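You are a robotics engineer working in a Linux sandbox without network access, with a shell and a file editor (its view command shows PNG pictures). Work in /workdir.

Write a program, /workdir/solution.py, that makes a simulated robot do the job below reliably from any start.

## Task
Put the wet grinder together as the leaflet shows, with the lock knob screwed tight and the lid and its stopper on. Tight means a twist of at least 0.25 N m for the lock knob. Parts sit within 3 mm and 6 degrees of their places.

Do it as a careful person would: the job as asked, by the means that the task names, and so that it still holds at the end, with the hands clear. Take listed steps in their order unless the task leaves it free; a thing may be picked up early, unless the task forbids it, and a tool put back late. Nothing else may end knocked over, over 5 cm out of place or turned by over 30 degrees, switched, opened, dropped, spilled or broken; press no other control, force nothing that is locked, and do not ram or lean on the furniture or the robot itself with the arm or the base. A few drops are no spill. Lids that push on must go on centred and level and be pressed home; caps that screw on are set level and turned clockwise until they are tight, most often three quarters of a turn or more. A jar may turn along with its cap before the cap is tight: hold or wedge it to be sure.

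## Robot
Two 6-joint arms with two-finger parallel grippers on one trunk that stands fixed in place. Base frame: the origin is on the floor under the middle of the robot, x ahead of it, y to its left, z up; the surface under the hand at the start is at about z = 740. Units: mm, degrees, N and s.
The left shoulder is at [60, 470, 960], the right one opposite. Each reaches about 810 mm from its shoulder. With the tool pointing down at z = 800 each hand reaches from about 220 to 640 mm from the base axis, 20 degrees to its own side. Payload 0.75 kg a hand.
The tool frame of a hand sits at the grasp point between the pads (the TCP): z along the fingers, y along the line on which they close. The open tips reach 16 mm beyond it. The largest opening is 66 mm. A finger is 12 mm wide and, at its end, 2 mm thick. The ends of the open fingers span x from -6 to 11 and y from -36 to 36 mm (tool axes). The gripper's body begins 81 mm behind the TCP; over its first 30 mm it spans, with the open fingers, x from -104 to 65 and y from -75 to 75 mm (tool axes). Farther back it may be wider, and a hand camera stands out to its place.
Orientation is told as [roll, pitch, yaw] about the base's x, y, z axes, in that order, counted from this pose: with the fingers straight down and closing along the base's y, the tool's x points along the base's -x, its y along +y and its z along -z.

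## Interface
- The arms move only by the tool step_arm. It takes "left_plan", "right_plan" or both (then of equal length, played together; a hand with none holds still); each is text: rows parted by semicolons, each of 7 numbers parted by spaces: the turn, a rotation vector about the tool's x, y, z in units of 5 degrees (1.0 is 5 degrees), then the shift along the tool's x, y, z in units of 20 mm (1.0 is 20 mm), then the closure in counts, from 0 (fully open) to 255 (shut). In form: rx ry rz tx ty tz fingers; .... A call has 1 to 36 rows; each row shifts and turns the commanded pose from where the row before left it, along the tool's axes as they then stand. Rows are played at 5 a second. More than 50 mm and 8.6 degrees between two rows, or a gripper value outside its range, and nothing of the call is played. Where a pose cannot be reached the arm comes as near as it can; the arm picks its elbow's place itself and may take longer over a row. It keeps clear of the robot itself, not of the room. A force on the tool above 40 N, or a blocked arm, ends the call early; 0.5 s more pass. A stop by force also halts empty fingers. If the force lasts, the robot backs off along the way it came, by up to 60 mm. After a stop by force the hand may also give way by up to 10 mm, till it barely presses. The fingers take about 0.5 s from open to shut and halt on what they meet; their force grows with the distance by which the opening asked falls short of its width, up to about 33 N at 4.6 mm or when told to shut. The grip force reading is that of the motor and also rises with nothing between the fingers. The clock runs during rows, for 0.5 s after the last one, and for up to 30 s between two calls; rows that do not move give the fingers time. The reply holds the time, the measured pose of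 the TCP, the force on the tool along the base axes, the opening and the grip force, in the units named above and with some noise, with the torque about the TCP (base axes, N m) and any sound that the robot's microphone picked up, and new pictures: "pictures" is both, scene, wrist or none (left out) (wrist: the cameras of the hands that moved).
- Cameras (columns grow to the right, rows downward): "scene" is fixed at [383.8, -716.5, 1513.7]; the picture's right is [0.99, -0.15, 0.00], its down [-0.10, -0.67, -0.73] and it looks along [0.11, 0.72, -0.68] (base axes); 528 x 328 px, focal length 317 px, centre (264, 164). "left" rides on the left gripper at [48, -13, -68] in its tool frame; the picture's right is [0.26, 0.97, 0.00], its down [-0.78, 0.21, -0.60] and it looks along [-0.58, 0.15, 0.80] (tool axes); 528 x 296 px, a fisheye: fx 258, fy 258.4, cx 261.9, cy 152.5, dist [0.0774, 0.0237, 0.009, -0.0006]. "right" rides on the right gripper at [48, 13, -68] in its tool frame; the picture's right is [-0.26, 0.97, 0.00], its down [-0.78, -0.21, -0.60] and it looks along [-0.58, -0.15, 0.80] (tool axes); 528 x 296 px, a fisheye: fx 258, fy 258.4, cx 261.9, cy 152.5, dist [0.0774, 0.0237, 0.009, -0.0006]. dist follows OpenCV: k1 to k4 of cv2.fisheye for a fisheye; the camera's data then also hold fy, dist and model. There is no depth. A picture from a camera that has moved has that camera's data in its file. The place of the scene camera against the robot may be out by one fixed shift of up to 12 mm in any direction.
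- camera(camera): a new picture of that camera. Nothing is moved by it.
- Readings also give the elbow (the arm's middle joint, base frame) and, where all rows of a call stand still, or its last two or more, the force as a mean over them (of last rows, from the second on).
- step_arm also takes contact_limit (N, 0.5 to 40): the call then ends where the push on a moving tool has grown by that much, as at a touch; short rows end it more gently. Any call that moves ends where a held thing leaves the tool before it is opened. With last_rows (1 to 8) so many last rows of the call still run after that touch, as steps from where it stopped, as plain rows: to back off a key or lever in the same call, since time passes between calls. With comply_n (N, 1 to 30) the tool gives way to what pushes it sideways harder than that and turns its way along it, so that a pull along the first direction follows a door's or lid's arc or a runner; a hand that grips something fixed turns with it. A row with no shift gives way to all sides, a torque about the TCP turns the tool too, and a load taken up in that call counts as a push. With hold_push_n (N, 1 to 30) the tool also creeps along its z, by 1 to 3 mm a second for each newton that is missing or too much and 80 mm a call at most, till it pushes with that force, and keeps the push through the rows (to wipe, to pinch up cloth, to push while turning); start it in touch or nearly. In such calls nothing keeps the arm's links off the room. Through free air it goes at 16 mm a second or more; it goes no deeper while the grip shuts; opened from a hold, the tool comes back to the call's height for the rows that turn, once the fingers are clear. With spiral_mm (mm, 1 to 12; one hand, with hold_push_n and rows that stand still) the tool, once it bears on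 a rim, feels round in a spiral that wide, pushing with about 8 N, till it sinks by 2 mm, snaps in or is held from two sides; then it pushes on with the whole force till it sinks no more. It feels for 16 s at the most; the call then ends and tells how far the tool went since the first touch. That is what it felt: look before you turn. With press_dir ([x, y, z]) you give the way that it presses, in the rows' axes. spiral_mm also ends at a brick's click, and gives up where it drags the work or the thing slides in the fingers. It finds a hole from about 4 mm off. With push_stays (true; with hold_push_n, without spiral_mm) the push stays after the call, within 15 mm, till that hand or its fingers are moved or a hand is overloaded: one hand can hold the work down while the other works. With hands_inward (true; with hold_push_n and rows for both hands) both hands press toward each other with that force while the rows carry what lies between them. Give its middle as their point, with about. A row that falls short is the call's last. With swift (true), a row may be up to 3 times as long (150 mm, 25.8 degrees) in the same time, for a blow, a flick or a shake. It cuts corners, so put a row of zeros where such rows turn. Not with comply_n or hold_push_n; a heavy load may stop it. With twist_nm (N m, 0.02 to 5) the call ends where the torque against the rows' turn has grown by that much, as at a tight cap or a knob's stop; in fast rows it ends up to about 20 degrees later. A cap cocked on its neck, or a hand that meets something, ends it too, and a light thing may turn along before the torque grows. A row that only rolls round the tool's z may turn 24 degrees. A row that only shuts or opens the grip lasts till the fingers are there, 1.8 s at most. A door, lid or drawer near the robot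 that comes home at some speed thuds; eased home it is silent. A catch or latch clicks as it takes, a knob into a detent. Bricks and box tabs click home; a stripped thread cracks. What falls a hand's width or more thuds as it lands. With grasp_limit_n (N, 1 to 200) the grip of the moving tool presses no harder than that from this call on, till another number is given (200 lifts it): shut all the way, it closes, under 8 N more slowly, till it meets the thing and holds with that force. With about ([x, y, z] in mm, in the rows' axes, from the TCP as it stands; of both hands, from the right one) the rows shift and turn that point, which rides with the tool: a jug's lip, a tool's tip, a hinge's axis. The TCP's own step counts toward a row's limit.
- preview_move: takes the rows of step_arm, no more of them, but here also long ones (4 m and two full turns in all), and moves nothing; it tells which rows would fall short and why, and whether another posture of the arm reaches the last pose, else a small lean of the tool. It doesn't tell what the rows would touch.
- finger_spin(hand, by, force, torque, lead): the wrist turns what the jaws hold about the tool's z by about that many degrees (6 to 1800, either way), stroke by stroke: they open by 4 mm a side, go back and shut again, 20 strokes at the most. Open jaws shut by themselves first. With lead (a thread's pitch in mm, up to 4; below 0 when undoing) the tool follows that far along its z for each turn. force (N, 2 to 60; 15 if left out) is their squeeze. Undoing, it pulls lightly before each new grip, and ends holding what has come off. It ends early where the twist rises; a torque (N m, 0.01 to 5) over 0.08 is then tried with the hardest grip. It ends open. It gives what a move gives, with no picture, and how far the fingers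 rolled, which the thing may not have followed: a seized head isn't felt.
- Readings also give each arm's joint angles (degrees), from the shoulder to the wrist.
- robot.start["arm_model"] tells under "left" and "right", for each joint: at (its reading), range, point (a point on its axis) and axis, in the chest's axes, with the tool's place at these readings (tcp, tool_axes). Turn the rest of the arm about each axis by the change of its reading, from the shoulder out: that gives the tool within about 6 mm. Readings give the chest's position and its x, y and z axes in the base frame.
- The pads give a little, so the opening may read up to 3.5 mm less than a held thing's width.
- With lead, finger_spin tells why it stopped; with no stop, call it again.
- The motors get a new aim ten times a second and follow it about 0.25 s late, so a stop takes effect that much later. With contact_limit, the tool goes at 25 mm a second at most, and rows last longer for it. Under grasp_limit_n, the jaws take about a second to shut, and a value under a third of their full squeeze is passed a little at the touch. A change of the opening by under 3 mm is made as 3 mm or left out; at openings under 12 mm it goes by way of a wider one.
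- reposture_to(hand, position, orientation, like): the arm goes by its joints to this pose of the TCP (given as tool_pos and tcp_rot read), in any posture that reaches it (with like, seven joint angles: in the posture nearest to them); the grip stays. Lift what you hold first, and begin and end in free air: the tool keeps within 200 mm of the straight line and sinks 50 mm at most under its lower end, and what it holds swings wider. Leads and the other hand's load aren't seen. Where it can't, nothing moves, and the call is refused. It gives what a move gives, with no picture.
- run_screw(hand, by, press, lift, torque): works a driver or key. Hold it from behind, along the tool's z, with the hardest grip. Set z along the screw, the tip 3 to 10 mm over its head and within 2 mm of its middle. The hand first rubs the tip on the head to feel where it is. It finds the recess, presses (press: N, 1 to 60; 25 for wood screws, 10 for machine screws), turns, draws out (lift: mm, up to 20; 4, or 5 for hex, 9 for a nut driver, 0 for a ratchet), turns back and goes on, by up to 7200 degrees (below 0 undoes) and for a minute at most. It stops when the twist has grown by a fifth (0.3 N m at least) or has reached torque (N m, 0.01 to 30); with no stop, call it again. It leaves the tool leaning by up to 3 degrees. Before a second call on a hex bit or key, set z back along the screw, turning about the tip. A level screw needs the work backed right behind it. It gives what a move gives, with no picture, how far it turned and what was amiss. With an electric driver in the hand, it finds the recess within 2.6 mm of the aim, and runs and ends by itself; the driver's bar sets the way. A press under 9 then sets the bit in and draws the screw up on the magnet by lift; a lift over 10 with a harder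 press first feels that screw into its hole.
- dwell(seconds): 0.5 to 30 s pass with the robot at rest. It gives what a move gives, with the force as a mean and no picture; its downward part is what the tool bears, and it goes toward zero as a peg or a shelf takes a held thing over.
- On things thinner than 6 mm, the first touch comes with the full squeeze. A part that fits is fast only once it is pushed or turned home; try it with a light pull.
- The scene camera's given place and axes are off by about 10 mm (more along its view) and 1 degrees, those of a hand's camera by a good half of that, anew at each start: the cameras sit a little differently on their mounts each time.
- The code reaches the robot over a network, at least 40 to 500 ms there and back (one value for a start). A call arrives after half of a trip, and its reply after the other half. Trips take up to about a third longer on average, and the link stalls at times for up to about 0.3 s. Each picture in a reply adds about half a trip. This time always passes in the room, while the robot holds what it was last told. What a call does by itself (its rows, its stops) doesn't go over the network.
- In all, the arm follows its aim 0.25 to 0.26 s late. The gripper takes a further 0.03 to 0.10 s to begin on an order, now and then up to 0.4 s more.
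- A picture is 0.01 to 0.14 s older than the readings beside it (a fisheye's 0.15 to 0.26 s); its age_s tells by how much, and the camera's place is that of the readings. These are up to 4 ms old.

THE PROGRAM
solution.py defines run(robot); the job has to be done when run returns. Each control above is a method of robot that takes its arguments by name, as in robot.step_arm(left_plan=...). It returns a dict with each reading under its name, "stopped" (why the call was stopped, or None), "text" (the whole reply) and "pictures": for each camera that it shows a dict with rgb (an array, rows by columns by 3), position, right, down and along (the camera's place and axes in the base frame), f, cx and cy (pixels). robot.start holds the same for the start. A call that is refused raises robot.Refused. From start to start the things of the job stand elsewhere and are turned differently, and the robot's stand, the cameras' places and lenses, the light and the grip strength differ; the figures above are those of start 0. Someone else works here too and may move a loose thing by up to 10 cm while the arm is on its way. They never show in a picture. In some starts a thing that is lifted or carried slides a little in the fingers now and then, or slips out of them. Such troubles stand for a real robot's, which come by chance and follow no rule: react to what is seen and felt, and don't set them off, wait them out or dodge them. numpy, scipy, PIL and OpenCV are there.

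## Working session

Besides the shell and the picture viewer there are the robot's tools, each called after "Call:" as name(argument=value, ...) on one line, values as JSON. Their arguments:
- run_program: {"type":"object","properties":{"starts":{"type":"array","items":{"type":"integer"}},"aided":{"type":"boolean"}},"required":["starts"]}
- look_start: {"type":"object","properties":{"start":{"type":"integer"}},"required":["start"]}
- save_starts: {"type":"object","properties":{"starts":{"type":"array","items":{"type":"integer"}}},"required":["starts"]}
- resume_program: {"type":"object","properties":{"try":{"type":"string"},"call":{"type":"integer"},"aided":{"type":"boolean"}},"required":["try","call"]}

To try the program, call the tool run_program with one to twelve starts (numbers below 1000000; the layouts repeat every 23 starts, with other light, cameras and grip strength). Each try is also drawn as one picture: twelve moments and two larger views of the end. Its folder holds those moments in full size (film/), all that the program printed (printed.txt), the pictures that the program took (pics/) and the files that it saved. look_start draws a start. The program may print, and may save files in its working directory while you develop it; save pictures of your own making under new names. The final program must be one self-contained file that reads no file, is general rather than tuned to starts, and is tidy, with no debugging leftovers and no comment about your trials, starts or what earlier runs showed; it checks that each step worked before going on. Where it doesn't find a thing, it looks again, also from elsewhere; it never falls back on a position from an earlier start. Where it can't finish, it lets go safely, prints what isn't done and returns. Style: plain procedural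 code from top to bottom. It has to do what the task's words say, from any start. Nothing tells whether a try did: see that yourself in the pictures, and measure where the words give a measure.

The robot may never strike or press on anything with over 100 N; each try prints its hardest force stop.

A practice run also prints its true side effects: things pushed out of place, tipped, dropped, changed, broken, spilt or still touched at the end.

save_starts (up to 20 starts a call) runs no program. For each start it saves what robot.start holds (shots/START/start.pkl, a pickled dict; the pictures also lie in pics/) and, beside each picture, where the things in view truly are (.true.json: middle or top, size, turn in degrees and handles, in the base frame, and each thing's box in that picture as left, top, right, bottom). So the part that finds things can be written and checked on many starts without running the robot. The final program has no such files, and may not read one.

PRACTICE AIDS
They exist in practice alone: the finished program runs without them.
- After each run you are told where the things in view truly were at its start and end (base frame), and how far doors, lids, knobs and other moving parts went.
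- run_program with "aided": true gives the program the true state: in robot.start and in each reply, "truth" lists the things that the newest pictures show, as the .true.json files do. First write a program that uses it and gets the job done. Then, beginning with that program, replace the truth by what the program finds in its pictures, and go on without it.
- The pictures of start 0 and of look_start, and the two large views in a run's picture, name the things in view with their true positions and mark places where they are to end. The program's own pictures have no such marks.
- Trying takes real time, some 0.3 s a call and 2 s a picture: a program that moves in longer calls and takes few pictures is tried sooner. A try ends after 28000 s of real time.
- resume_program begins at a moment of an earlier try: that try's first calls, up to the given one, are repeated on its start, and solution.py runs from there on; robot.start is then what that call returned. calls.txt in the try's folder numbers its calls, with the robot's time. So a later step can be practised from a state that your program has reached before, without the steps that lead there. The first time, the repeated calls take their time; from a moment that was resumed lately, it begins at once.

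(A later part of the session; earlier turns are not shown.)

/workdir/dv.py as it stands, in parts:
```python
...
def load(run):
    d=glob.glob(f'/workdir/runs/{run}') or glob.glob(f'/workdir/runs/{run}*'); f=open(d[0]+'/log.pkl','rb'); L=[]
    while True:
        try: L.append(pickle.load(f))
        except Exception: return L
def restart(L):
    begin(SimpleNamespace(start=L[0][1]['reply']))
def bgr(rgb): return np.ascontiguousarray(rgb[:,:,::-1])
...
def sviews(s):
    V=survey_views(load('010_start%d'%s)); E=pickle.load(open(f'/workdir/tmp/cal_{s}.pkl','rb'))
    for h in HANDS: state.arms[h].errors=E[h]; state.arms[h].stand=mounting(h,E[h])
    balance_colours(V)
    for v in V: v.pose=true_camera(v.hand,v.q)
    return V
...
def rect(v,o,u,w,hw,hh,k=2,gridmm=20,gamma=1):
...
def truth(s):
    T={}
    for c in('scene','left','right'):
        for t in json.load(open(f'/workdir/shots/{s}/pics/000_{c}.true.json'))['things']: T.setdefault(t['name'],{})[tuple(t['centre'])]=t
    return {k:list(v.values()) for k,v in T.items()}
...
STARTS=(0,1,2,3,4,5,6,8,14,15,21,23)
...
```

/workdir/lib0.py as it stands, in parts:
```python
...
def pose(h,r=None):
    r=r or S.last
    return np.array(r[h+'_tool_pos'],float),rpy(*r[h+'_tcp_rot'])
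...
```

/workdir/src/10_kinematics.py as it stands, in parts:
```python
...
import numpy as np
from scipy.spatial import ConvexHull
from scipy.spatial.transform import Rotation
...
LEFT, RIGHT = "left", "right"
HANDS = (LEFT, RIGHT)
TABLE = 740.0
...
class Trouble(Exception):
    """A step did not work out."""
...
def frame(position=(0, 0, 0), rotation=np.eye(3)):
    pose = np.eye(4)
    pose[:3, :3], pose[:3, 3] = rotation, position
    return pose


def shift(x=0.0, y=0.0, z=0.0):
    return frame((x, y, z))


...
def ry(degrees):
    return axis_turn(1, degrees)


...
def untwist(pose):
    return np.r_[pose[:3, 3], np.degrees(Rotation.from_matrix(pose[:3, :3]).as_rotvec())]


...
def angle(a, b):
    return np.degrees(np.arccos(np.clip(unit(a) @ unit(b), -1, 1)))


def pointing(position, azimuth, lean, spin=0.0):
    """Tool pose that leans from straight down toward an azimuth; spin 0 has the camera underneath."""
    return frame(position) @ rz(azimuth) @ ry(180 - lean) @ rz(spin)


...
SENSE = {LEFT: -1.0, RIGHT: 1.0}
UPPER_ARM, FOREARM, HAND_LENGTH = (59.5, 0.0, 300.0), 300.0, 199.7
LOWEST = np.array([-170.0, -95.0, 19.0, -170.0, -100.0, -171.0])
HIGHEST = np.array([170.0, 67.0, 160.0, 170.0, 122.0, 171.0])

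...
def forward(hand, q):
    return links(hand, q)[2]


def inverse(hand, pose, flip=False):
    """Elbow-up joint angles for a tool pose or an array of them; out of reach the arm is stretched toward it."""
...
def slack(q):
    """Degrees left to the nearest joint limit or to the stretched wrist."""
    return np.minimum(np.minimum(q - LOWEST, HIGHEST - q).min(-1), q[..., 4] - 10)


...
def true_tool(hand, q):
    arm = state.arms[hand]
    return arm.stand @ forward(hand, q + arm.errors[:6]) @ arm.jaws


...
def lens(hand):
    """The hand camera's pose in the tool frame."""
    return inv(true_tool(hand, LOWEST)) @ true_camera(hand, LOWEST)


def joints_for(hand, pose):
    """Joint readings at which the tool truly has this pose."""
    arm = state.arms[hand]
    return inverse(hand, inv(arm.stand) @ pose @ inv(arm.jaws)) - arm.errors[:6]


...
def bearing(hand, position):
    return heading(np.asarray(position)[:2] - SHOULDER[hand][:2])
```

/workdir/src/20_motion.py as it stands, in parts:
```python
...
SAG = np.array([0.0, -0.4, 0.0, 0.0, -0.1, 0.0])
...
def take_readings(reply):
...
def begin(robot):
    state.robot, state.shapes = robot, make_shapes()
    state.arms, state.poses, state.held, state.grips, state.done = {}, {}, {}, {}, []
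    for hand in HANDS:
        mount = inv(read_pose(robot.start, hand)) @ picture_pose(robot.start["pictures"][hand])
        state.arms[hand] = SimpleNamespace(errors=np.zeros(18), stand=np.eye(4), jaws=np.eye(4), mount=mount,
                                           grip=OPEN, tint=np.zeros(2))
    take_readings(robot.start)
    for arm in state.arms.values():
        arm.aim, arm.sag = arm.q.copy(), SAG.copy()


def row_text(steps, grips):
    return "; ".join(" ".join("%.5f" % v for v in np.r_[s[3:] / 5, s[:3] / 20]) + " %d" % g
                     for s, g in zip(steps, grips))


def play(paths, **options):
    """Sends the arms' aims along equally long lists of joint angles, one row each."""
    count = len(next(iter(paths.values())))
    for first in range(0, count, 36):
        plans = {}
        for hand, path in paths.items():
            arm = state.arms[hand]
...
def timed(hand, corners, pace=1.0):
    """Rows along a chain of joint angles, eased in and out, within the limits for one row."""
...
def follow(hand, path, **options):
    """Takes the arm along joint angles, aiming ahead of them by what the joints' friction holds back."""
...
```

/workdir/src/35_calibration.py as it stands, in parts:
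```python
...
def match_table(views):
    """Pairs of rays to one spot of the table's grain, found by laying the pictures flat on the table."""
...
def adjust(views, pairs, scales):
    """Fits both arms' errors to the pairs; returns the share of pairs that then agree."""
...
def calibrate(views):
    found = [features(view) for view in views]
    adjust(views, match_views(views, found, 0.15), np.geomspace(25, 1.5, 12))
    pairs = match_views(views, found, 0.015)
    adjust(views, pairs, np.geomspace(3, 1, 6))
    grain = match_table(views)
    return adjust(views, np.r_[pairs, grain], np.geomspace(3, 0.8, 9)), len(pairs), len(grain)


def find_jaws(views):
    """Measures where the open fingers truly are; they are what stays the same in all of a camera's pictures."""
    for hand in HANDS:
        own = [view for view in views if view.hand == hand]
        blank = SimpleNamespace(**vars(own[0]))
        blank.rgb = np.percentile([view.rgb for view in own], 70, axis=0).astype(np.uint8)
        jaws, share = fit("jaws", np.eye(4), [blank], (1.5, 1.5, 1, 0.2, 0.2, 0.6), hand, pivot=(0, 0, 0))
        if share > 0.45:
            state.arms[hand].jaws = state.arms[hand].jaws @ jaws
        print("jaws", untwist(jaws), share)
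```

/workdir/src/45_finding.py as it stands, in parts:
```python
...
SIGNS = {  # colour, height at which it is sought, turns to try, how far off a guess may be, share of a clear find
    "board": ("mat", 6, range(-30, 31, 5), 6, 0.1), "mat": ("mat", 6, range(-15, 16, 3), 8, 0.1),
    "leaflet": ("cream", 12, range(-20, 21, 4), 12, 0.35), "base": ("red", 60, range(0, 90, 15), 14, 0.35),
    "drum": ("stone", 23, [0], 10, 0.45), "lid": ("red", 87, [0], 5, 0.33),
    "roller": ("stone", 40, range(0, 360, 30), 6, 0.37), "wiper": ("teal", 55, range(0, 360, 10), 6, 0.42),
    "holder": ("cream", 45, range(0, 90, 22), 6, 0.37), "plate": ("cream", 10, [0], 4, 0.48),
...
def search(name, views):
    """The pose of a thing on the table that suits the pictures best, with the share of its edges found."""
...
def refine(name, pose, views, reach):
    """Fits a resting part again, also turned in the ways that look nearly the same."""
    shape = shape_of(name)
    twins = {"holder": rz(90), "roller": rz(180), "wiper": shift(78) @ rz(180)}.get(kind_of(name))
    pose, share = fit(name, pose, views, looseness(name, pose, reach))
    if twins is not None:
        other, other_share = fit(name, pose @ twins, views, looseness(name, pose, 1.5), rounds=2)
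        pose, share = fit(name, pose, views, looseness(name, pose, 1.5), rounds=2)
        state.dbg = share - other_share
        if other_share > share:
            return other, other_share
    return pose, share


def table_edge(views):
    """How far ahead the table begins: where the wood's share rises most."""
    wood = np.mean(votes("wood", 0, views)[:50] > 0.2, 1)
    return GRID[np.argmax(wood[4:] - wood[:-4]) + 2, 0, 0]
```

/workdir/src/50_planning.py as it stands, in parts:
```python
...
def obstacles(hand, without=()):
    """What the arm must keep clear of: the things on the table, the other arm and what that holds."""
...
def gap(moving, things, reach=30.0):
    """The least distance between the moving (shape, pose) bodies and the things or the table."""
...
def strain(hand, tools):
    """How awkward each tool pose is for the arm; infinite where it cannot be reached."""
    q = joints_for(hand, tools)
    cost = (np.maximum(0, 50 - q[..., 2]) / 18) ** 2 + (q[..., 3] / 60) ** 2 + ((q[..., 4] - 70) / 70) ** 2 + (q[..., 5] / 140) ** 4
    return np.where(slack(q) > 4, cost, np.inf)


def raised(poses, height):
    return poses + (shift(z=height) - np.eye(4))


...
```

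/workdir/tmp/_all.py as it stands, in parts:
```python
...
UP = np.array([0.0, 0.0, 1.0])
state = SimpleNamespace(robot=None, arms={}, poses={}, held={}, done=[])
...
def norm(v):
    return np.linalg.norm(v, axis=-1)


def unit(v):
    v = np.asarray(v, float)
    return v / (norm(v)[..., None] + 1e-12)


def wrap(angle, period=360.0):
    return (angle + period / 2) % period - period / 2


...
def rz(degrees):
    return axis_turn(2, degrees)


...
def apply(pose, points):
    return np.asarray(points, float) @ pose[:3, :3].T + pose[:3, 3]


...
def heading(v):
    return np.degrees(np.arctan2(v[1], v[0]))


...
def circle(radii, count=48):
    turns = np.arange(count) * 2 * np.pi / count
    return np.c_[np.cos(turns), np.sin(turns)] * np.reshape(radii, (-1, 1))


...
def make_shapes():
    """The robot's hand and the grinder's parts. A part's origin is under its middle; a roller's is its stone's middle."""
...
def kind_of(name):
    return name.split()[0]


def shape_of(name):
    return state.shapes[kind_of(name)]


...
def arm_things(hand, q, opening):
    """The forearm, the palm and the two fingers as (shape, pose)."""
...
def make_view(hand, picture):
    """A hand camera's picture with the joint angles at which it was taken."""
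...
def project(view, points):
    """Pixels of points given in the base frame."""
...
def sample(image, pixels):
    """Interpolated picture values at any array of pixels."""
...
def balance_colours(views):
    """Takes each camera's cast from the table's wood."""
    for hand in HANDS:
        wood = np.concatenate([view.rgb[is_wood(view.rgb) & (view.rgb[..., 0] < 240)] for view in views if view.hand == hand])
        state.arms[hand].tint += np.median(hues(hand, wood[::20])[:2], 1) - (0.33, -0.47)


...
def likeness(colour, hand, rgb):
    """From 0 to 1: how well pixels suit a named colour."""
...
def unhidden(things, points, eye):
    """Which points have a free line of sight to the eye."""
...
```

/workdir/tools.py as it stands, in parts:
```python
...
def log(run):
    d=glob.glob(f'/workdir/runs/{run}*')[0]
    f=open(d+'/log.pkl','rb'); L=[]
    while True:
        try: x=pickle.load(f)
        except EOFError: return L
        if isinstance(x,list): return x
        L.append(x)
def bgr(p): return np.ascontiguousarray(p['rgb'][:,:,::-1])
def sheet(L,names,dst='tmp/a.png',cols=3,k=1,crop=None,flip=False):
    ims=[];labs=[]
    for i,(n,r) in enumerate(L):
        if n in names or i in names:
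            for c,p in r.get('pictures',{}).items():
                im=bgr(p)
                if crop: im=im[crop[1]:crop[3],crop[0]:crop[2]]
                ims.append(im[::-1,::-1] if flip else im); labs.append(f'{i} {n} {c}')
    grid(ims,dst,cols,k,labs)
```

```bash
cd /workdir && cat > /tmp/t1.py <<'E'
exec(open('/workdir/dv.py').read())
ims=[]
for s in (0,14,8):
    V=sviews(s); state.poses,state.table_edge=pickle.load(open(f'tmp/poses_{s}.pkl','rb')); B=state.poses['base']
    ty=truth(s)['grinder base'][0]['yaw']; B=B@rz(90*round(wrap(ty-heading(B[:2,0]))/90))
    for k in range(4):
        F=B@rz(90*k); o=apply(F,(122,0,65)); n=F[:3,0]
        sc=[(unit(v.pose[:3,3]-o)@n)/norm(v.pose[:3,3]-o)*sample(v.clear,project(v,o+np.array([[0,0,0],[0,0,30],[0,0,-30.]]))).min() for v in V]
        v=V[int(np.argmax(sc))]
        im=rect(v,o,F[:3,1],UP,100,60,k=1,gridmm=50); im=cv2.resize(im,None,fx=1.5,fy=1.5); cv2.putText(im,'%d k%d %.1f'%(s,k,1000*max(sc)),(20,15),0,.5,(255,255,255),1); ims.append(im)
cv2.imwrite('tmp/a.png',np.vstack([np.hstack(ims[i:i+4]) for i in (0,4,8)]))
E
OMP_NUM_THREADS=1 python3 /tmp/t1.py
```

```text
(no output)
```

View /workdir/tmp/a.png

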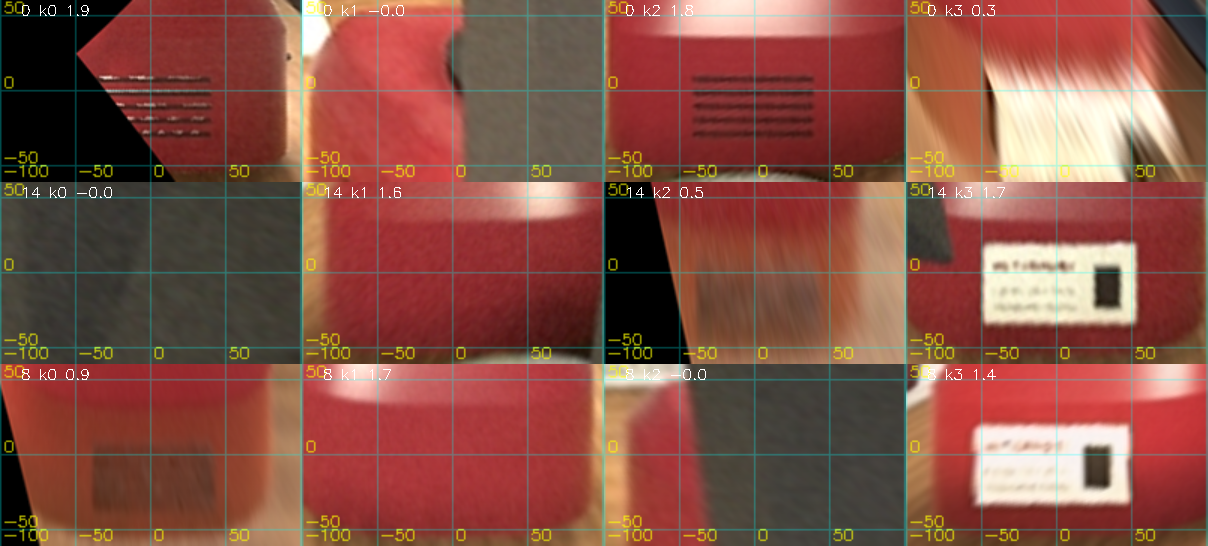

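```bash
cd /workdir && sed -n '/^class Spy/,$p' runs/011_start0/solution.py | tail -n +12 | head -90; cut -c1-200 runs/011_start0/printed.txt | tail -45
```

```text
def travel(hand,pose,pace=1.0): return follow(hand,timed(hand,[state.arms[hand].q,joints_for(hand,pose)],pace))
def show(tag,hand,r=None):
    a=state.arms[hand]; print(tag,tool_pose(hand)[:3,3].round(1),'lag',a.aim-a.q,'F',a.force,'open',a.opening,r and r['stopped'])
def centre(hand):
    a=state.arms[hand]; q=a.aim.copy(); m=0
    for s in (1,-1,1,-1):
        play({hand:timed(hand,[a.aim,q+s*np.array([1.5,-1.5,-1.5,2,-2,2])],.3)}); m=m+(a.aim-a.q)/4
    play({hand:timed(hand,[a.aim,q],.3)}); print('  centre',m)
def run(robot):
    robot=Spy(robot); begin(robot)
    state.arms[LEFT].errors=np.array([-0.05,-0.49,-0.32,-0.78,1.96,-1.,-2.9,-0.63,3.6,0.65,0.23,0.02,0.05,0.65,0.69,-0.01,0.73,0.])
    state.arms[RIGHT].errors=np.array([0.91,-0.23,-0.07,-1.52,0.12,2.03,-2.86,-3.93,-1.17,-0.9,0.32,0.06,-0.05,-0.65,-0.83,-0.09,0.09,0.])
    h=RIGHT; a=state.arms[h]
    P=pointing((400,-560,880),-15,10); travel(h,shift(z=100)@P); travel(h,P); show('hover',h); centre(h)
    G=forward(h,a.q); e=Rotation.from_matrix(G[:3,:3]@np.diag([-1.,1,-1])).as_euler('xyz',degrees=True)
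    r=take_readings(robot.reposture_to(hand=h,position=list(G[:3,3]),orientation=list(e))); a.aim=inverse(h,G); print(r['text'][:200].split('\n')[:2]); show('repost',h); centre(h)
    r=glide(h,shift(z=-140)@P,.3,contact_limit=3); show('touch',h,r); print(r['text'])
    glide(h,P); show('up',h); centre(h)
    rng=np.random.default_rng(0)
    for k in range(10):
        G=shift(*rng.uniform(-15,15,2),150)@P; glide(h,shift(z=25)@G); glide(h,G,.3); e0=tool_pose(h)[:3,3]-G[:3,3]; n=robot.n; m=settle(h,G); n=robot.n-n
        glide(h,shift(z=-6)@G,.1); print('glide',e0,'settle',n,m[:3],'down',tool_pose(h)[:3,3]-G[:3,3])
    # roller
    G=pointing((419,-242-9,782+28),0,0); travel(h,shift(z=130)@G); glide(h,shift(z=40)@G); settle(h,shift(z=40)@G); glide(h,G,.3); show('at roller',h)
    r=set_grip(h,SHUT,pictures='wrist'); show('gripped',h); print(r['right_grip_force'])
    glide(h,shift(z=60)@G,.3); r=hold_still(h,3,pictures='wrist'); show('lifted',h); centre(h); r=hold_still(h,3,pictures='wrist'); show('lifted',h)
    r=glide(h,shift(z=1)@G,.3); show('down',h,r); set_grip(h,OPEN); glide(h,shift(z=200)@G)
    # base
    h=LEFT; a=state.arms[h]; B=np.array([500,86,915.]); az=bearing(h,B)
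    G=pointing(B,az,35); H=G@shift(z=-90)
    travel(h,shift(z=60)@H); glide(h,H); glide(h,G,.3); settle(h,G); show('at post',h); r=set_grip(h,SHUT,pictures='wrist'); show('gripped',h)
    for k in range(1,7):
        r=play({h:timed(h,straight(h,true_tool(h,a.aim),frame(-10*rz(az)[:3,0])@true_tool(h,a.aim)),.1)}); show('pull',h,r)
        if r['stopped']: break
    hold_still(h,2,pictures='both')
    set_grip(h,OPEN); glide(h,tool_pose(h)@shift(z=-90))
left_ft_force: [0.8, -0.4, 0.3]
left_wrist_torque: [0.04, 0.03, 0.0]
left_opening: 66.0
left_grip_force: 0.1
left_joint angles: [49.5, 3.8, 0.0, 76.0, 0.1, 101.3, 49.4]
left_elbow: [111.0, 410.0, 1255.0]
right_tool_pos: [387.2, -556.8, 854.3]
right_tcp_rot: [1.0, -6.1, -14.9]
right_ft_force: [0.0, -0.3, -1.5]
right_wrist_torque: [-0.1, -0.08, 0.05]
right_opening: 66.0
right_grip_force: 0.0
right_joint angles: [-15.5, 6.4, 0.0, 125.1, 1.6, 42.4, -1.8]
right_elbow: [148.6, -495.2, 1252.2]
right joints allow a turn about the tool's z of: [170.0, -170.0]
chest position: [0.1, 0.1, 960.0]
chest axes: [[1.0, 0.0, 0.0], [0.0, 1.0, 0.0], [0.0, 0.0, 1.0]]
stopped in row 1 (right hand): the force on the tool changed by as much as was asked; the commanded pose now lies on the row's line, as far along as the tool got
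up [ 398.8 -561.7  885.1] lag [-0.07 -0.28 -0.56 -0.17 -0.15  0.31] F [ 0.7  0.8 -5.2] open 66.0 None
  centre [-0.22  0.18 -0.04 -0.17 -0.4   0.09]
glide [ 1.31 -0.7   0.42] settle 1 [0.31 0.03 1.01] down [ 1.02 -0.27 -6.02]
glide [ 1.81 -0.77 -1.18] settle 2 [-0.08 -0.3  -0.09] down [ 0.73 -0.98 -6.28]
glide [ 1.28 -0.01  1.9 ] settle 2 [ 0.46 -0.38 -1.23] down [ 0.61 -0.49 -5.52]
glide [ 1.27 -0.66 -0.23] settle 3 [-0.31  0.09  0.07] down [-0.12  0.64 -5.96]
glide [2.25 1.02 0.37] settle 3 [-0.28  0.01 -0.32] down [ 1.67  0.92 -5.54]
glide [ 1.56 -1.05  0.8 ] settle 4 [-0.24  0.16 -0.06] down [ 0.8  -1.65 -7.69]
glide [ 1.8  -1.56 -0.22] settle 7 [0.12 0.28 0.25] down [ 0.13 -0.47 -4.31]
glide [ 0.9  -0.01 -0.24] settle 1 [ 0.2  -0.37  1.14] down [ 0.46 -2.1  -6.9 ]
glide [ 1.19 -1.07 -0.04] settle 2 [-0.16 -0.01  0.28] down [ 0.14 -1.08 -4.7 ]
glide [ 1.04 -1.03 -0.88] settle 5 [ 0.39 -0.45  0.72] down [ 2.07 -1.9  -6.18]
at roller [ 420.  -254.   809.2] lag [ 0.15  0.51  0.07  0.62 -0.08  0.16] F [ 0.5 -0.3  4.1] open 66.0 None
gripped [ 419.7 -253.1  809. ] lag [-0.11  0.49  0.05  0.98  0.03 -0.52] F [-0.2  0.3  3.3] open 49.6 None
33.4
lifted [ 417.  -254.8  863.3] lag [-0.5  -1.73 -0.61  1.21 -0.03 -0.69] F [  0.9   1.3 -11.2] open 49.6 None
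  centre [-0.15 -0.97 -0.09  0.82 -0.46 -0.18]
lifted [ 417.3 -258.7  863.9] lag [ 0.16 -1.66 -0.59  0.79 -0.6   0.07] F [ 2.2  0.5 -9.1] open 49.6 None
down [ 420.  -252.8  811.3] lag [ 0.16 -0.09  0.46  1.01 -1.   -0.15] F [ 0.7  0.1 -1.6] open 49.6 None
at post [500.   86.5 914.4] lag [ 0.08 -1.39  0.01 -0.21 -0.27 -0.05] F [ 4.3 -2.2 -3.5] open 66.0 None
gripped [501.1  87.5 914.7] lag [ 0.17 -1.37 -0.01  0.14 -0.19 -0.44] F [ 5.1 -4.1  0. ] open 14.6 None
pull [497.9  89.4 915. ] lag [ 0.24 -2.2   1.07 -0.49  0.38  0.19] F [ 18.5 -15.7  -1.4] open 14.6 None
pull [490.2  95.8 915.3] lag [ 0.23 -2.18  1.04 -0.6   0.4   0.21] F [ 17.7 -14.8  -1.6] open 14.6 None
pull [482.5 103.1 915.4] lag [ 0.22 -2.11  0.92 -0.32  0.35  0.04] F [ 17.7 -14.8  -2.4] open 14.6 None
pull [474.8 110.5 915.3] lag [ 0.29 -2.08  0.87 -0.39  0.17  0.25] F [ 17.1 -13.5  -3. ] open 14.6 None
pull [468.  117.8 915.3] lag [ 0.44 -2.08  0.75 -0.56  0.4   0.36] F [ 16.9 -15.1  -3.3] open 14.6 None
pull [460.8 124.8 915.5] lag [ 0.5  -2.11  0.81 -0.61  0.26  0.55] F [ 18.5 -13.2  -3.4] open 14.6 None
```

```bash
cd /workdir && python3 - <<'E'
import re
def sub(f,a,b,n=1):
    s=open(f).read(); assert a in s,(f,a); open(f,'w').write(s.replace(a,b) if n==0 else s.replace(a,b,n))
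sub('src/10_kinematics.py','LOWEST = np.array([-170.0, -95.0, 19.0, -170.0, -100.0, -171.0])\nHIGHEST = np.array([170.0, 67.0, 160.0, 170.0, 122.0, 171.0])',
 'LOWEST = np.array([-170.0, -95.0, 19.0, -170.0, 10.0, -171.0])\nHIGHEST = np.array([170.0, 69.5, 160.0, 170.0, 123.0, 171.0])')
sub('src/10_kinematics.py','''    """Degrees left to the nearest joint limit or to the stretched wrist."""
    return np.minimum(np.minimum(q - LOWEST, HIGHEST - q).min(-1), q[..., 4] - 10)''','''    """Degrees left to the nearest joint limit; the stretched elbow and wrist count as limits."""
    return np.minimum(q - LOWEST, HIGHEST - q).min(-1)''')
sub('src/50_planning.py','''    return np.where(slack(q) > 4, cost, np.inf)''','''    return np.where(slack(q) > 1, cost + np.maximum(0, 1.5 - slack(q) / 5) ** 2, np.inf)''')
sub('src/35_calibration.py','''        print("jaws", untwist(jaws), share)\n''','')
sub('src/35_calibration.py','''    grain = match_table(views)
    return adjust(views, np.r_[pairs, grain], np.geomspace(3, 0.8, 9)), len(pairs), len(grain)''','''    return adjust(views, np.r_[pairs, match_table(views)], np.geomspace(3, 0.8, 9))''')
sub('src/45_finding.py','''        state.dbg = share - other_share\n''','')
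sub('src/20_motion.py','''    take_readings(robot.start)
    for arm in state.arms.values():
        arm.aim, arm.sag = arm.q.copy(), SAG.copy()
''','''    take_readings(robot.start)
    for hand in HANDS:
        anchor(hand)


def anchor(hand):
    """Makes the arm's aim known again by sending it to where it is."""
    arm = state.arms[hand]
    arm.aim, arm.sag = arm.q + SAG, SAG.copy()
    pose = forward(hand, arm.aim)
    turn = Rotation.from_matrix(pose[:3, :3] @ np.diag([-1.0, 1.0, -1.0])).as_euler("xyz", degrees=True)
    try:
        take_readings(state.robot.reposture_to(hand=hand, position=pose[:3, 3].tolist(), orientation=turn.tolist()))
    except state.robot.Refused:
        arm.aim = arm.q.copy()
''')
s=open('dv.py').read()
s=s.replace("    begin(SimpleNamespace(start=L[0][1]['reply']))","    r=L[0][1]['reply']; begin(SimpleNamespace(start=r,reposture_to=lambda **k:r,Refused=KeyError))")
open('dv.py','w').write(s)
E
cat > src/55_travel.py <<'E'
# ---------------------------------------------------------------- travelling and looking

MARGIN = 25.0
LEVERS = np.array([10.0, 11.0, 8.0, 4.0, 4.0, 2.0])


def carried(hand, q):
    """The arm's bodies and the part that it holds."""
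    things = arm_things(hand, q, state.arms[hand].opening)
    if hand in state.held:
        name, grasp = state.held[hand]
        things.append((shape_of(name), true_tool(hand, q) @ grasp))
    return things


def room(hand, q, things):
    """How far the arm is from the things, the trunk and the bounds of its work space."""
    moving = carried(hand, q)
    x, y, z = np.array([apply(moving[1][1], (0, 0, depth)) for depth in (0, -HAND_LENGTH)]).T
    return min(gap(moving, things), x.min() - 150, 780 - np.abs(y).max(), 1500 - z.max())


def passable(hand, a, b, things, ends):
    """Whether the straight way in joint angles keeps its margin, which may shrink toward tight ends."""
    way = np.linspace(a, b, int(norm((b - a) * LEVERS) / 20) + 2)
    for k in np.argsort(np.arange(len(way)) * 0.618 % 1)[::-1]:
        needed = min([MARGIN] + [free - 1.5 + 0.15 * norm((way[k] - end) * LEVERS) for end, free in ends])
        if room(hand, way[k], things) < needed:
            return False
    return True


def route(hand, goal):
    """Corners of a free way to these joint angles."""
    start, things = state.arms[hand].q, obstacles(hand)
    ends = [(q, room(hand, q, things)) for q in (start, goal)]
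    if passable(hand, start, goal, things, ends):
        return [start, goal]
    random, nodes = np.random.default_rng(1), []
    for q in (start, goal):
        tool = true_tool(hand, q)
        nodes += [joints_for(hand, pose) for z in (30, 70, 130) for pose in (raised(tool, z), tool @ shift(z=-z))]
        nodes += [q - (0, up, out, 0, 0, 0) for up, out in ((8, 0), (20, 0), (35, 0), (20, -15), (40, -30))]
    for share in random.uniform(0, 1, 90):
        nodes.append(start + share * (goal - start) + random.normal((0, -18, 5, 0, 0, 0), (15, 14, 18, 12, 15, 15)))
    nodes = [start, goal] + [q for q in nodes if slack(q) > 1 and room(hand, q, things) > min(MARGIN, ends[0][1], ends[1][1])]
    lengths, checked = norm((np.array(nodes)[:, None] - nodes) * LEVERS) + 40, set()
    while len(checked) < 250:
        before = dijkstra(lengths, indices=1, return_predecessors=True)[1]
        if before[0] < 0:
            break
        chain = [0]
        while chain[-1] != 1:
            chain.append(before[chain[-1]])
        for a, b in zip(chain, chain[1:]):
            if (a, b) not in checked:
                checked.add((a, b))
                if not passable(hand, nodes[a], nodes[b], things, ends):
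                    lengths[a, b] = lengths[b, a] = np.inf
                    break
        else:
            return [nodes[k] for k in chain]
    raise Trouble("no free way for the %s arm" % hand)


def travel(hand, pose, pace=1.0):
    """Takes the tool to a pose by a free way."""
    goal = joints_for(hand, pose)
    if slack(goal) < 0:
        raise Trouble("the %s arm cannot reach there" % hand)
    reply = follow(hand, timed(hand, route(hand, goal), pace))
    if reply["stopped"] or np.abs(state.arms[hand].q - goal).max() > 6:
        raise Trouble("the %s arm was stopped on its way: %s" % (hand, reply["stopped"]))


def park(hand):
    place = (300, -SENSE[hand] * 400, 1080)
    travel(hand, pointing(place, bearing(hand, place), 5))


def pictures(*hands):
    """New pictures from the cameras of these hands, at rest."""
    reply = play({hand: [state.arms[hand].aim] * 2 for hand in hands}, pictures="wrist")
    return [make_view(hand, reply["pictures"][hand]) for hand in hands]


def viewpoint(hand, points, direction, away, things=None):
    """A tool pose from which the camera sees the points, from about so far away and about along a direction."""
    things, middle = obstacles(hand) if things is None else things, np.mean(points, 0)
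    eye, sight = lens(hand)[:3, 3], unit((-0.42, -0.12 * SENSE[hand], 0.9))
    turns = np.array([pointing(middle, bearing(hand, middle) + azimuth, lean, spin) for azimuth in range(-90, 91, 15)
                      for lean in range(0, 106, 15) for spin in range(-150, 151, 30)])
    scales = np.array([1.0, 1.25, 1.6, 2.1])
    tools = np.concatenate([turns @ frame(-eye - away * scale * sight) for scale in scales])
    costs = 0.5 * strain(hand, tools) + np.repeat(3 * (scales - 1), len(turns))
    costs += (angle(tools[:, :3, :3] @ sight, direction) / 20) ** 2 + norm((joints_for(hand, tools) - state.arms[hand].q) * LEVERS) / 1500
    best, looked = (np.inf, None), 0
    for k in np.argsort(costs)[:600]:
        if not costs[k] < best[0] or looked > 40:
            break
        if room(hand, joints_for(hand, tools[k]), things) > MARGIN:
            hidden, looked = 1 - unhidden(things, points, apply(tools[k], eye)).mean(), looked + 1
            best = min(best, (costs[k] + 12 * hidden, tools[k]), key=lambda choice: choice[0])
    if best[1] is None:
        raise Trouble("no place for the %s camera to look from" % hand)
    return best[1]


def line_of_sight(azimuth, dip):
    return (rz(azimuth) @ ry(dip))[:3, 0]


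def look(hand, points, direction, away):
    travel(hand, viewpoint(hand, np.reshape(points, (-1, 3)), direction, away))
    return pictures(hand)[0]
E
cat > src/60_survey.py <<'E'
# ---------------------------------------------------------------- surveying the table

SURVEY = {  # place of the tool, direction of its lean from the arm's own, lean, spin
    LEFT: [((300, 330, 1090), 0, 5, 0), ((330, 520, 980), -10, 10, 60), ((330, 540, 940), 30, 25, 140),
           ((480, 440, 1000), 35, 20, 70), ((520, 440, 960), -35, 35, -20), ((620, 380, 960), -30, 50, -110),
           ((450, 400, 1000), 0, 0, -160), ((380, 330, 1060), -40, 25, -130), ((420, 200, 1090), 20, 10, -60),
           ((480, 180, 1080), 30, 45, 10), ((440, 60, 1080), -10, 35, 60), ((330, 190, 1090), 0, 5, 20),
           ((300, 300, 1030), -10, 10, 30)],
    RIGHT: [((300, -330, 1050), 0, 5, 0), ((330, -520, 960), 10, 10, -60), ((330, -500, 920), -30, 25, -140),
            ((480, -420, 960), -35, 20, -70), ((520, -420, 920), 35, 35, 20), ((620, -340, 940), 30, 50, 110),
            ((450, -350, 960), 0, 0, 160), ((380, -300, 1000), 40, 25, 130), ((520, -240, 1040), -20, 10, 60),
            ((620, -220, 1020), -10, 45, -10), ((440, -220, 1030), 10, 25, -60), ((320, -240, 980), 10, 5, -50),
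            ((290, -110, 990), 0, 10, 70)],
}
THINGS = ("board", "mat", "leaflet", "base", "drum", "lid", "roller 1", "roller 2", "wiper 1", "wiper 2", "holder",
          "plate", "stopper", "knob", "ring")


def survey():
    """Takes pictures of the table with both hands, from above all that stands on it."""
    views = []
    for stations in zip(*SURVEY.values()):
        paths = {}
        for hand, (place, azimuth, lean, spin) in zip(SURVEY, stations):
            goal = joints_for(hand, pointing(place, bearing(hand, place) + azimuth, lean, spin))
            paths[hand] = timed(hand, [state.arms[hand].aim, goal])
        count = max(map(len, paths.values()))
        if play({hand: path + path[-1:] * (count - len(path)) for hand, path in paths.items()})["stopped"]:
            raise Trouble("an arm was stopped while looking round")
        views += pictures(*HANDS)
    return views


def turn_to_vents(pose, views):
    """The base's pose turned so that its x axis, along which the post's flat lies, runs through the vents."""
    y, z = np.meshgrid(np.arange(-26, 27, 2.0), np.arange(28, 82.0))
    patch, evidence = np.dstack([np.full_like(y, 122), y, z]), np.zeros(2)
    for quarter in range(4):
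        face = apply(pose @ rz(90 * quarter), patch)
        for view in views:
            way, pixels = view.pose[:3, 3] - face[27, 13], project(view, face)
            sharpness = unit(way) @ (pose @ rz(90 * quarter))[:3, 0] * view.focal[0] / norm(way)
            if sharpness > 0.35 and sample(view.clear, pixels).min() > 0.9:
                rows = sample(view.rgb.astype(np.float32), pixels).mean(1)
                light = np.log(rows.sum(1) + 30)
                ripple = np.std((light - np.convolve(light, np.ones(9) / 9, "same"))[5:-5])
                red = np.percentile(likeness("red", view.hand, rows), 70)
                evidence[quarter % 2] += sharpness ** 2 * np.clip(red * ripple / 0.03 - 1, -1, 1)
    return pose if evidence[0] > evidence[1] else pose @ rz(90)


def note(name, pose):
    state.poses[name] = pose
    if name == "base":
        state.poses["post"] = pose


def nearer_hand(point):
    return LEFT if point[1] > 0 else RIGHT


def look_around(point, away, turn=0):
    """Pictures of a place from three sides."""
    hand = nearer_hand(point)
    spots = np.c_[circle(60, 8), np.zeros(8)] + point
    return [look(hand, spots, line_of_sight(bearing(hand, point) + turn + azimuth, 60), away) for azimuth in (-100, 20, 140)]


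def find(name, views):
    """Finds a thing in the pictures; where they leave a doubt it looks closer, and then all over the table."""
    places = [(x, y, TABLE + 30) for y in (-250, 0, 400) for x in (380, 620)]
    state.poses.pop(name, None)
    for attempt in range(5):
        pose, share = search(name, views)
        if share > SIGNS[kind_of(name)][4] - 0.04:
            return note(name, turn_to_vents(pose, views) if name == "base" else pose)
        if attempt % 2 == 0 and share > 0.15:
            views = views + look_around(apply(pose, shape_of(name).middle), 150 + shape_of(name).radius, 40 * attempt)
        else:
            views = [view for place in places for view in look_around(np.array(place), 280, 40 * attempt)]
    raise Trouble("the %s was not found" % name)


def take_stock():
    """Calibrates both arms and their cameras, and finds everything on the table."""
    views = survey()
    calibrate(views)
    balance_colours(views)
    find_jaws(views)
    state.table_edge = table_edge(views)
    doubtful = []
    for name in THINGS:
        pose, share = search(name, views)
        if share > 0:
            note(name, turn_to_vents(pose, views) if name == "base" else pose)
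        if share < SIGNS[kind_of(name)][4] - 0.04 and name not in ("board", "mat", "leaflet"):
            doubtful.append(name)
    for name in doubtful:
        find(name, views)


E
sed -i 's/^from scipy.spatial import ConvexHull/from scipy.sparse.csgraph import dijkstra\nfrom scipy.spatial import ConvexHull/' src/10_kinematics.py
cat > src/dev.py <<'E'
import pickle, time, os, sys, base64, zlib, traceback
np.set_printoptions(precision=2, suppress=True, linewidth=200)
def dlog(name, **kw):
    with open('log.pkl','ab') as f: pickle.dump((name, kw), f)
def snapshot():
    return {k:v for k,v in vars(state).items() if k not in ('robot','shapes','grips')}
def pp(T): return np.r_[T[:3,3],heading(T[:2,0]),angle(T[:3,2],UP)].round(1)
class Spy:
    def __init__(s, robot): s.r=robot; s.start=robot.start; s.Refused=robot.Refused; s.n=0; s.last=robot.start; dlog('start',reply=robot.start)
    def __getattr__(s, k):
        f=getattr(s.r,k)
        def g(**kw):
            r=f(**kw); s.n+=1; s.last=r
            dlog(k, n=s.n, args=kw, reply=dict(r), aims={h:a.aim.copy() for h,a in state.arms.items() if hasattr(a,'aim')}, state=snapshot() if r.get('pictures') else None)
            if r.get('stopped'): print('   [%d] stopped: %s'%(s.n,r['stopped']))
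            for l in r['text'].split('\n'):
                if 'sound' in l or 'fell short' in l or 'heard' in l: print('   [%d]'%s.n,l[:200])
            return r
        return g
def checkpoint(tag):
    dlog('checkpoint',tag=tag,n=state.robot.n,state=snapshot(),reply={}); print('== %s: call %d t %.0f cpu %.0f'%(tag,state.robot.n,state.robot.last['t'],time.process_time()),flush=True)
def restore(robot):
    robot=Spy(robot); state.robot,state.shapes,state.grips=robot,make_shapes(),{}
    n,s=pickle.loads(zlib.decompress(base64.b64decode(RESUME))); vars(state).update(s); robot.n=n; take_readings(robot.start); return robot
def traced(name,fmt):
    f=globals()[name]
    def g(*a,**k):
        r=f(*a,**k); t=fmt(r,*a,**k)
        if t: print('   [%d] %s %s'%(state.robot.n,name,t),flush=True)
        return r
    globals()[name]=g
E
cat > /tmp/main.py <<'E'
def run(robot):
    begin(Spy(robot))
    traced('search',lambda r,n,v:'%s %s %.2f'%(n,pp(r[0]),r[1]))
    traced('calibrate',lambda r,v:'%.2f'%r)
    take_stock()
    checkpoint('stock')
    print(pp(state.poses['base']))
E
./build.sh; cat > /tmp/t1.py <<'E'
exec(open('/workdir/dv.py').read())
exec(open('/workdir/src/60_survey.py').read())
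for h in HANDS:
    print([int(slack(inverse(h,pointing(p,bearing(h,p)+a,l,s)))) for p,a,l,s in SURVEY[h]])
for s in STARTS:
    V=sviews(s); state.poses,state.table_edge=pickle.load(open(f'tmp/poses_{s}.pkl','rb')); B=turn_to_vents(state.poses['base'],V)
    print(s,wrap(heading(B[:2,0])-truth(s)['grinder base'][0]['yaw'],180).round(1),end=' | ')
t=time.time(); T=viewpoint(RIGHT,apply(B,[(0,0,275),(0,0,285)]),line_of_sight(60,10),150); print(time.time()-t,pp(T),joints_for(RIGHT,T))
t=time.time(); print(route(RIGHT,joints_for(RIGHT,T)),time.time()-t)
t=time.time(); state.arms[LEFT].q=joints_for(LEFT,pointing((400,420,900),0,0)); print(route(LEFT,joints_for(LEFT,pointing((330,-100,850),-60,30))),time.time()-t)
E
OMP_NUM_THREADS=1 python3 /tmp/t1.py
```

```text
1494 solution.py
[33, 33, 20, 52, 34, 26, 11, 52, 33, 42, 48, 31, 44]
[40, 30, 16, 45, 29, 25, 11, 45, 36, 27, 46, 50, 55]
0 0.5 | 1 -0.1 | 2 -0.2 | 3 0.4 | 4 -0.5 | 5 -0.1 | 6 0.8 | 8 -0.2 | 14 0.5 | 15 -0.5 | 21 0.8 | 23 0.4 | 0.030036211013793945 [ 475.04   41.69 1057.48 -113.08  135.  ] [ 46.    36.44  47.37  18.72  54.23 -27.2 ]
[array([ 39.71,  -3.59,  95.09,   0.64,  83.72, -20.78]), array([ 46.  ,  36.44,  47.37,  18.72,  54.23, -27.2 ])] 0.009454965591430664
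[array([  8.19,   4.91, 115.94,   0.81,  57.38,   9.79]), array([ 59.26,  18.69,  85.41, -12.3 ,  53.69,  25.83]), array([65.55, 44.22, 67.75, -4.42, 36.7 , 10.22])] 0.16451144218444824
```

Call:
run_program(starts=[6,7,9,10,11,12,13,16,17,18,19,20])

```text
start 6: the program ran to its end; ended at 112 s after 34 calls; force stops 0; side effects: none; picture: runs/012_start6/film.png
truly, at the start (base frame, mm): grinder base middle [475.0, 92.0, 875.0], turned -89.0 degrees; grinder drum middle [325.0, 378.0, 795.0], turned 76.0 degrees; roller holder middle [657.0, -142.0, 771.0], turned -111.0 degrees; stone roller middle [301.0, -102.0, 774.0], turned 103.0 degrees; batter wiper middle [364.0, -386.0, 785.0], turned -78.0 degrees; stone roller middle [366.0, -257.0, 782.0], turned -78.0 degrees; batter wiper middle [423.0, -374.0, 785.0], turned -78.0 degrees; pressure plate middle [519.0, -223.0, 756.0], turned 102.0 degrees; buffer ring middle [490.0, -92.0, 754.0], turned 35.0 degrees; grinder lid middle [635.0, 464.0, 791.0], turned 117.0 degrees; lid stopper middle [467.0, -300.0, 763.0], turned 102.0 degrees; lock knob middle [560.0, -341.0, 760.0], turned 173.0 degrees; draining board middle [440.0, -260.0, 751.0], turned -78.0 degrees; draining board middle [460.0, 393.0, 744.0], turned -90.0 degrees
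truly, at the end (base frame, mm): grinder base middle [475.0, 92.0, 875.0], turned -89.0 degrees; grinder drum middle [325.0, 378.0, 795.0], turned 76.0 degrees; roller holder middle [657.0, -142.0, 771.0], turned -111.0 degrees; stone roller middle [301.0, -102.0, 774.0], turned 103.0 degrees; batter wiper middle [364.0, -386.0, 785.0], turned -78.0 degrees; stone roller middle [366.0, -257.0, 782.0], turned -78.0 degrees; batter wiper middle [423.0, -374.0, 785.0], turned -78.0 degrees; pressure plate middle [519.0, -223.0, 756.0], turned 102.0 degrees; buffer ring middle [490.0, -92.0, 754.0], turned 35.0 degrees; grinder lid middle [635.0, 464.0, 791.0], turned 117.0 degrees; lid stopper middle [467.0, -300.0, 763.0], turned 102.0 degrees; lock knob middle [560.0, -341.0, 760.0], turned 173.0 degrees; draining board middle [440.0, -260.0, 751.0], turned -78.0 degrees; draining board middle [460.0, 393.0, 744.0], turned -90.0 degrees
   [28] calibrate 0.79
   [28] search board [ 435.9 -256.1  738.7   12.     0.6] 0.33
   [28] search mat [454.9 398.6 740.1   0.2   0.1] 0.13
   [28] search leaflet [735.8  66.  742.7   6.8   0.5] 0.47
   [28] search base [471.4  97.2 738.6   1.5   0. ] 0.46
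   [28] search drum [318.9 382.1 747.4  -0.    0.2] 0.66
   [28] search lid [626.5 466.3 748.3  -0.1   3.9] 0.39
   [28] search roller 1 [ 364.  -262.6  782.2  102.     0. ] 0.39
   [28] search roller 2 [294.5 -91.2 775.1 -76.8   1.4] 0.33
   [28] search wiper 1 [ 411.  -332.6  747.6  -77.8    0.2] 0.54
   [28] search wiper 2 [ 352.3 -345.3  747.7  -77.9    0.3] 0.51
   [28] search holder [ 653.7 -139.1  739.3   69.4    0.1] 0.39
   [28] search plate [ 514.8 -219.8  748.1    0.     0.2] 0.55
   [28] search stopper [ 462.5 -297.   747.7   -0.     0.2] 0.51
   [28] search knob [ 556.3 -337.6  747.3   -5.9    0. ] 0.51
   [28] search ring [486.1 -89.  748.2  -0.    0.1] 0.51
   [28] search roller 2 [294.5 -91.2 775.1 -76.8   1.4] 0.33
   [34] search roller 2 [295.1 -91.2 775.4 -76.6   4.9] 0.38
== stock: call 34 t 111 cpu 43
[471.4  97.2 738.6  91.5   0. ]

start 7: the program ran to its end; ended at 107 s after 34 calls; force stops 0; side effects: none; picture: runs/012_start7/film.png
truly, at the start (base frame, mm): grinder base middle [495.0, 105.0, 875.0], turned -91.0 degrees; grinder drum middle [394.0, 391.0, 795.0], turned 99.0 degrees; roller holder middle [644.0, -140.0, 776.0], turned 39.0 degrees; stone roller middle [419.0, -137.0, 782.0], turned -90.0 degrees; batter wiper middle [390.0, -368.0, 785.0], turned -90.0 degrees; stone roller middle [419.0, -242.0, 782.0], turned -90.0 degrees; batter wiper middle [450.0, -368.0, 785.0], turned -90.0 degrees; pressure plate middle [575.0, -240.0, 756.0], turned 90.0 degrees; buffer ring middle [509.0, -76.0, 746.0], turned 39.0 degrees; grinder lid middle [633.0, 428.0, 792.0], turned 99.0 degrees; lid stopper middle [508.0, -305.0, 763.0], turned 90.0 degrees; lock knob middle [668.0, -373.0, 752.0], turned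 117.0 degrees; draining board middle [490.0, -260.0, 751.0], turned -90.0 degrees
truly, at the end (base frame, mm): grinder base middle [495.0, 105.0, 875.0], turned -91.0 degrees; grinder drum middle [394.0, 391.0, 795.0], turned 99.0 degrees; roller holder middle [644.0, -140.0, 776.0], turned 39.0 degrees; stone roller middle [419.0, -137.0, 782.0], turned -90.0 degrees; batter wiper middle [390.0, -368.0, 785.0], turned -90.0 degrees; stone roller middle [419.0, -242.0, 782.0], turned -90.0 degrees; batter wiper middle [450.0, -368.0, 785.0], turned -90.0 degrees; pressure plate middle [575.0, -240.0, 756.0], turned 90.0 degrees; buffer ring middle [509.0, -76.0, 746.0], turned 39.0 degrees; grinder lid middle [633.0, 428.0, 792.0], turned 99.0 degrees; lid stopper middle [508.0, -305.0, 763.0], turned 90.0 degrees; lock knob middle [668.0, -373.0, 752.0], turned 117.0 degrees; draining board middle [490.0, -260.0, 751.0], turned -90.0 degrees; wet grinder leaflet middle [874.0, 6.0, 873.0], turned -87.0 degrees; draining board middle [513.0, 409.0, 744.0], turned -81.0 degrees
   [28] calibrate 0.80
   [28] search board [ 490.4 -261.7  739.1   -0.8    0.5] 0.36
   [28] search mat [521.5 406.6 739.4   8.1   0.2] 0.28
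   [28] search leaflet [784.   -5.7 742.2   1.5   0.7] 0.51
   [28] search base [500.3 101.8 738.1  -2.3   0.2] 0.42
   [28] search drum [401.4 389.  746.3   0.    0.5] 0.66
   [28] search lid [640.6 423.5 747.6  -0.    0.1] 0.51
   [28] search roller 1 [ 418.9 -251.4  782.1   89.3    0.1] 0.44
   [28] search roller 2 [ 420.1 -146.   781.9   89.5    0.1] 0.46
   [28] search wiper 1 [ 449.5 -330.7  748.   -90.7    0.1] 0.58
   [28] search wiper 2 [ 389.5 -330.1  748.1  -90.7    0.2] 0.56
   [28] search holder [ 640.3 -144.5  746.    82.7   10.2] 0.33
   [28] search plate [ 575.8 -243.2  748.1    0.     0.1] 0.61
   [28] search stopper [ 507.8 -307.5  747.9    0.     0.1] 0.55
   [28] search knob [ 666.9 -377.3  739.7   -3.1    0. ] 0.53
   [28] search ring [511.7 -78.8 740.1   0.    0. ] 0.69
   [28] search holder [ 640.3 -144.5  746.    82.7   10.2] 0.33
   [34] search holder [ 640.4 -144.4  746.    38.5   10. ] 0.46
== stock: call 34 t 107 cpu 53
[500.3 101.8 738.1  87.7   0.2]

start 9: the program crashed; ended at 242 s after 83 calls; force stops 0; side effects: none; picture: runs/012_start9/film.png
truly, at the start (base frame, mm): grinder base middle [488.0, 110.0, 875.0], turned -89.0 degrees; grinder drum middle [367.0, 424.0, 795.0], turned 141.0 degrees; roller holder middle [708.0, -144.0, 771.0], turned -91.0 degrees; stone roller middle [419.0, -137.0, 782.0], turned -90.0 degrees; batter wiper middle [390.0, -368.0, 785.0], turned -90.0 degrees; stone roller middle [419.0, -242.0, 782.0], turned -90.0 degrees; batter wiper middle [450.0, -368.0, 785.0], turned -90.0 degrees; pressure plate middle [621.0, -248.0, 756.0], turned -129.0 degrees; buffer ring middle [507.0, -98.0, 754.0], turned -40.0 degrees; grinder lid middle [637.0, 390.0, 792.0], turned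 85.0 degrees; lid stopper middle [497.0, -164.0, 763.0], turned -62.0 degrees; lock knob middle [531.0, -410.0, 760.0], turned -157.0 degrees; draining board middle [490.0, -260.0, 751.0], turned -90.0 degrees
truly, at the end (base frame, mm): grinder base middle [488.0, 110.0, 875.0], turned -89.0 degrees; grinder drum middle [367.0, 424.0, 795.0], turned 141.0 degrees; roller holder middle [708.0, -144.0, 771.0], turned -91.0 degrees; stone roller middle [419.0, -137.0, 782.0], turned -90.0 degrees; batter wiper middle [390.0, -368.0, 785.0], turned -90.0 degrees; stone roller middle [419.0, -242.0, 782.0], turned -90.0 degrees; batter wiper middle [450.0, -368.0, 785.0], turned -90.0 degrees; pressure plate middle [621.0, -248.0, 756.0], turned -129.0 degrees; buffer ring middle [507.0, -98.0, 754.0], turned -40.0 degrees; grinder lid middle [637.0, 390.0, 792.0], turned 85.0 degrees; lid stopper middle [497.0, -164.0, 763.0], turned -62.0 degrees; lock knob middle [531.0, -410.0, 760.0], turned -157.0 degrees; draining board middle [490.0, -260.0, 751.0], turned -90.0 degrees; draining board middle [515.0, 401.0, 744.0], turned -95.0 degrees
truly, parts that move: second window handle turns from 0 (shut) to 90 (open) degrees: 0 at the start, 0 to 0 on the way, 0 at the end
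[0.1 0.2 0.  0.1 0. ] 0.01
   [28] search leaflet [796.3 170.7 741.   -5.5   0.7] 0.47
   [28] search base [513.1 151.7 740.   45.    0.1] 0.08
   [28] search drum [ 415.1 -175.2  746.5    0.     2.4] 0.17
   [28] search lid [647.2 385.9 740.9   0.    0.2] 0.15
   [28] search roller 1 [ 413.5 -252.8  781.7   88.9    0.1] 0.41
   [28] search roller 2 [ 415.  -147.7  781.8   89.5    0. ] 0.35
   [28] search wiper 1 [ 444.3 -332.   747.3  -90.7    0.2] 0.56
   [28] search wiper 2 [ 384.1 -331.2  747.3  -90.6    0. ] 0.54
   [28] search holder [ 704.5 -151.2  740.4   87.3    0.3] 0.42
   [28] search plate [ 616.6 -252.9  748.    -0.     1.2] 0.56
   [28] search stopper [414.8  12.6 740.1  -0.    0. ] 0.09
   [28] search knob [ 524.2 -414.2  747.4   21.8    0.3] 0.51
   [28] search ring [ 504.  -102.7  747.5   -0.     1.6] 0.37
   [28] search base [513.2 151.  740.   75.8   0. ] 0.07
   [65] search base [490.3 107.1 739.9   0.4   0.2] 0.34
   [65] search drum [466.4 125.1 740.1   0.    0.2] 0.29
   [71] search drum [ 412.7 -168.8  749.    -0.     2.9] 0.17
Traceback (most recent call last):
  File "solution.py", line 1492, in run
    take_stock()
    ~~~~~~~~~~^^
  File "solution.py", line 1454, in take_stock
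    find(name, views)
    ~~~~^^^^^^^^^^^^^
  File "solution.py", line 1435, in find
    views = [view for place in places for view in look_around(np.array(place), 280, 40 * attempt)]
                                                  ~~~~~~~~~~~^^^^^^^^^^^^^^^^^^^^^^^^^^^^^^^^^^^^
  File "solution.py", line 1421, in look_around
    return [look(hand, spots, line_of_sight(bearing(hand, point) + turn + azimuth, 60), away) for azimuth in (-100, 20, 140)]
            ~~~~^^^^^^^^^^^^^^^^^^^^^^^^^^^^^^^^^^^^^^^^^^^^^^^^^^^^^^^^^^^^^^^^^^^^^^^^^^^^^
  File "solution.py", line 1354, in look
    travel(hand, viewpoint(hand, np.reshape(points, (-1, 3)), direction, away))
    ~~~~~~^^^^^^^^^^^^^^^^^^^^^^^^^^^^^^^^^^^^^^^^^^^^^^^^^^^^^^^^^^^^^^^^^^^^^
  File "solution.py", line 1311, in travel
    reply = follow(hand, timed(hand, route(hand, goal), pace))
                                     ~~~~~^^^^^^^^^^^^
  File "solution.py", line 1303, in route
    raise Trouble("no free way for the %s arm" % hand)
<run_path>.Trouble: no free way for the right arm

start 10: the program ran to its end; ended at 57 s after 28 calls; force stops 0; side effects: none; picture: runs/012_start10/film.png
truly, at the start (base frame, mm): grinder base middle [479.0, 102.0, 875.0], turned -94.0 degrees; grinder drum middle [381.0, 450.0, 795.0], turned 103.0 degrees; roller holder middle [570.0, -124.0, 779.0], turned 52.0 degrees; stone roller middle [419.0, -137.0, 782.0], turned -90.0 degrees; batter wiper middle [390.0, -368.0, 785.0], turned -90.0 degrees; stone roller middle [419.0, -242.0, 782.0], turned -90.0 degrees; batter wiper middle [450.0, -368.0, 785.0], turned -90.0 degrees; pressure plate middle [679.0, -182.0, 748.0], turned -67.0 degrees; buffer ring middle [742.0, -285.0, 746.0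], turned 118.0 degrees; grinder lid middle [679.0, 484.0, 791.0], turned 72.0 degrees; lid stopper middle [502.0, -261.0, 763.0], turned 76.0 degrees; lock knob middle [728.0, -397.0, 752.0], turned -47.0 degrees
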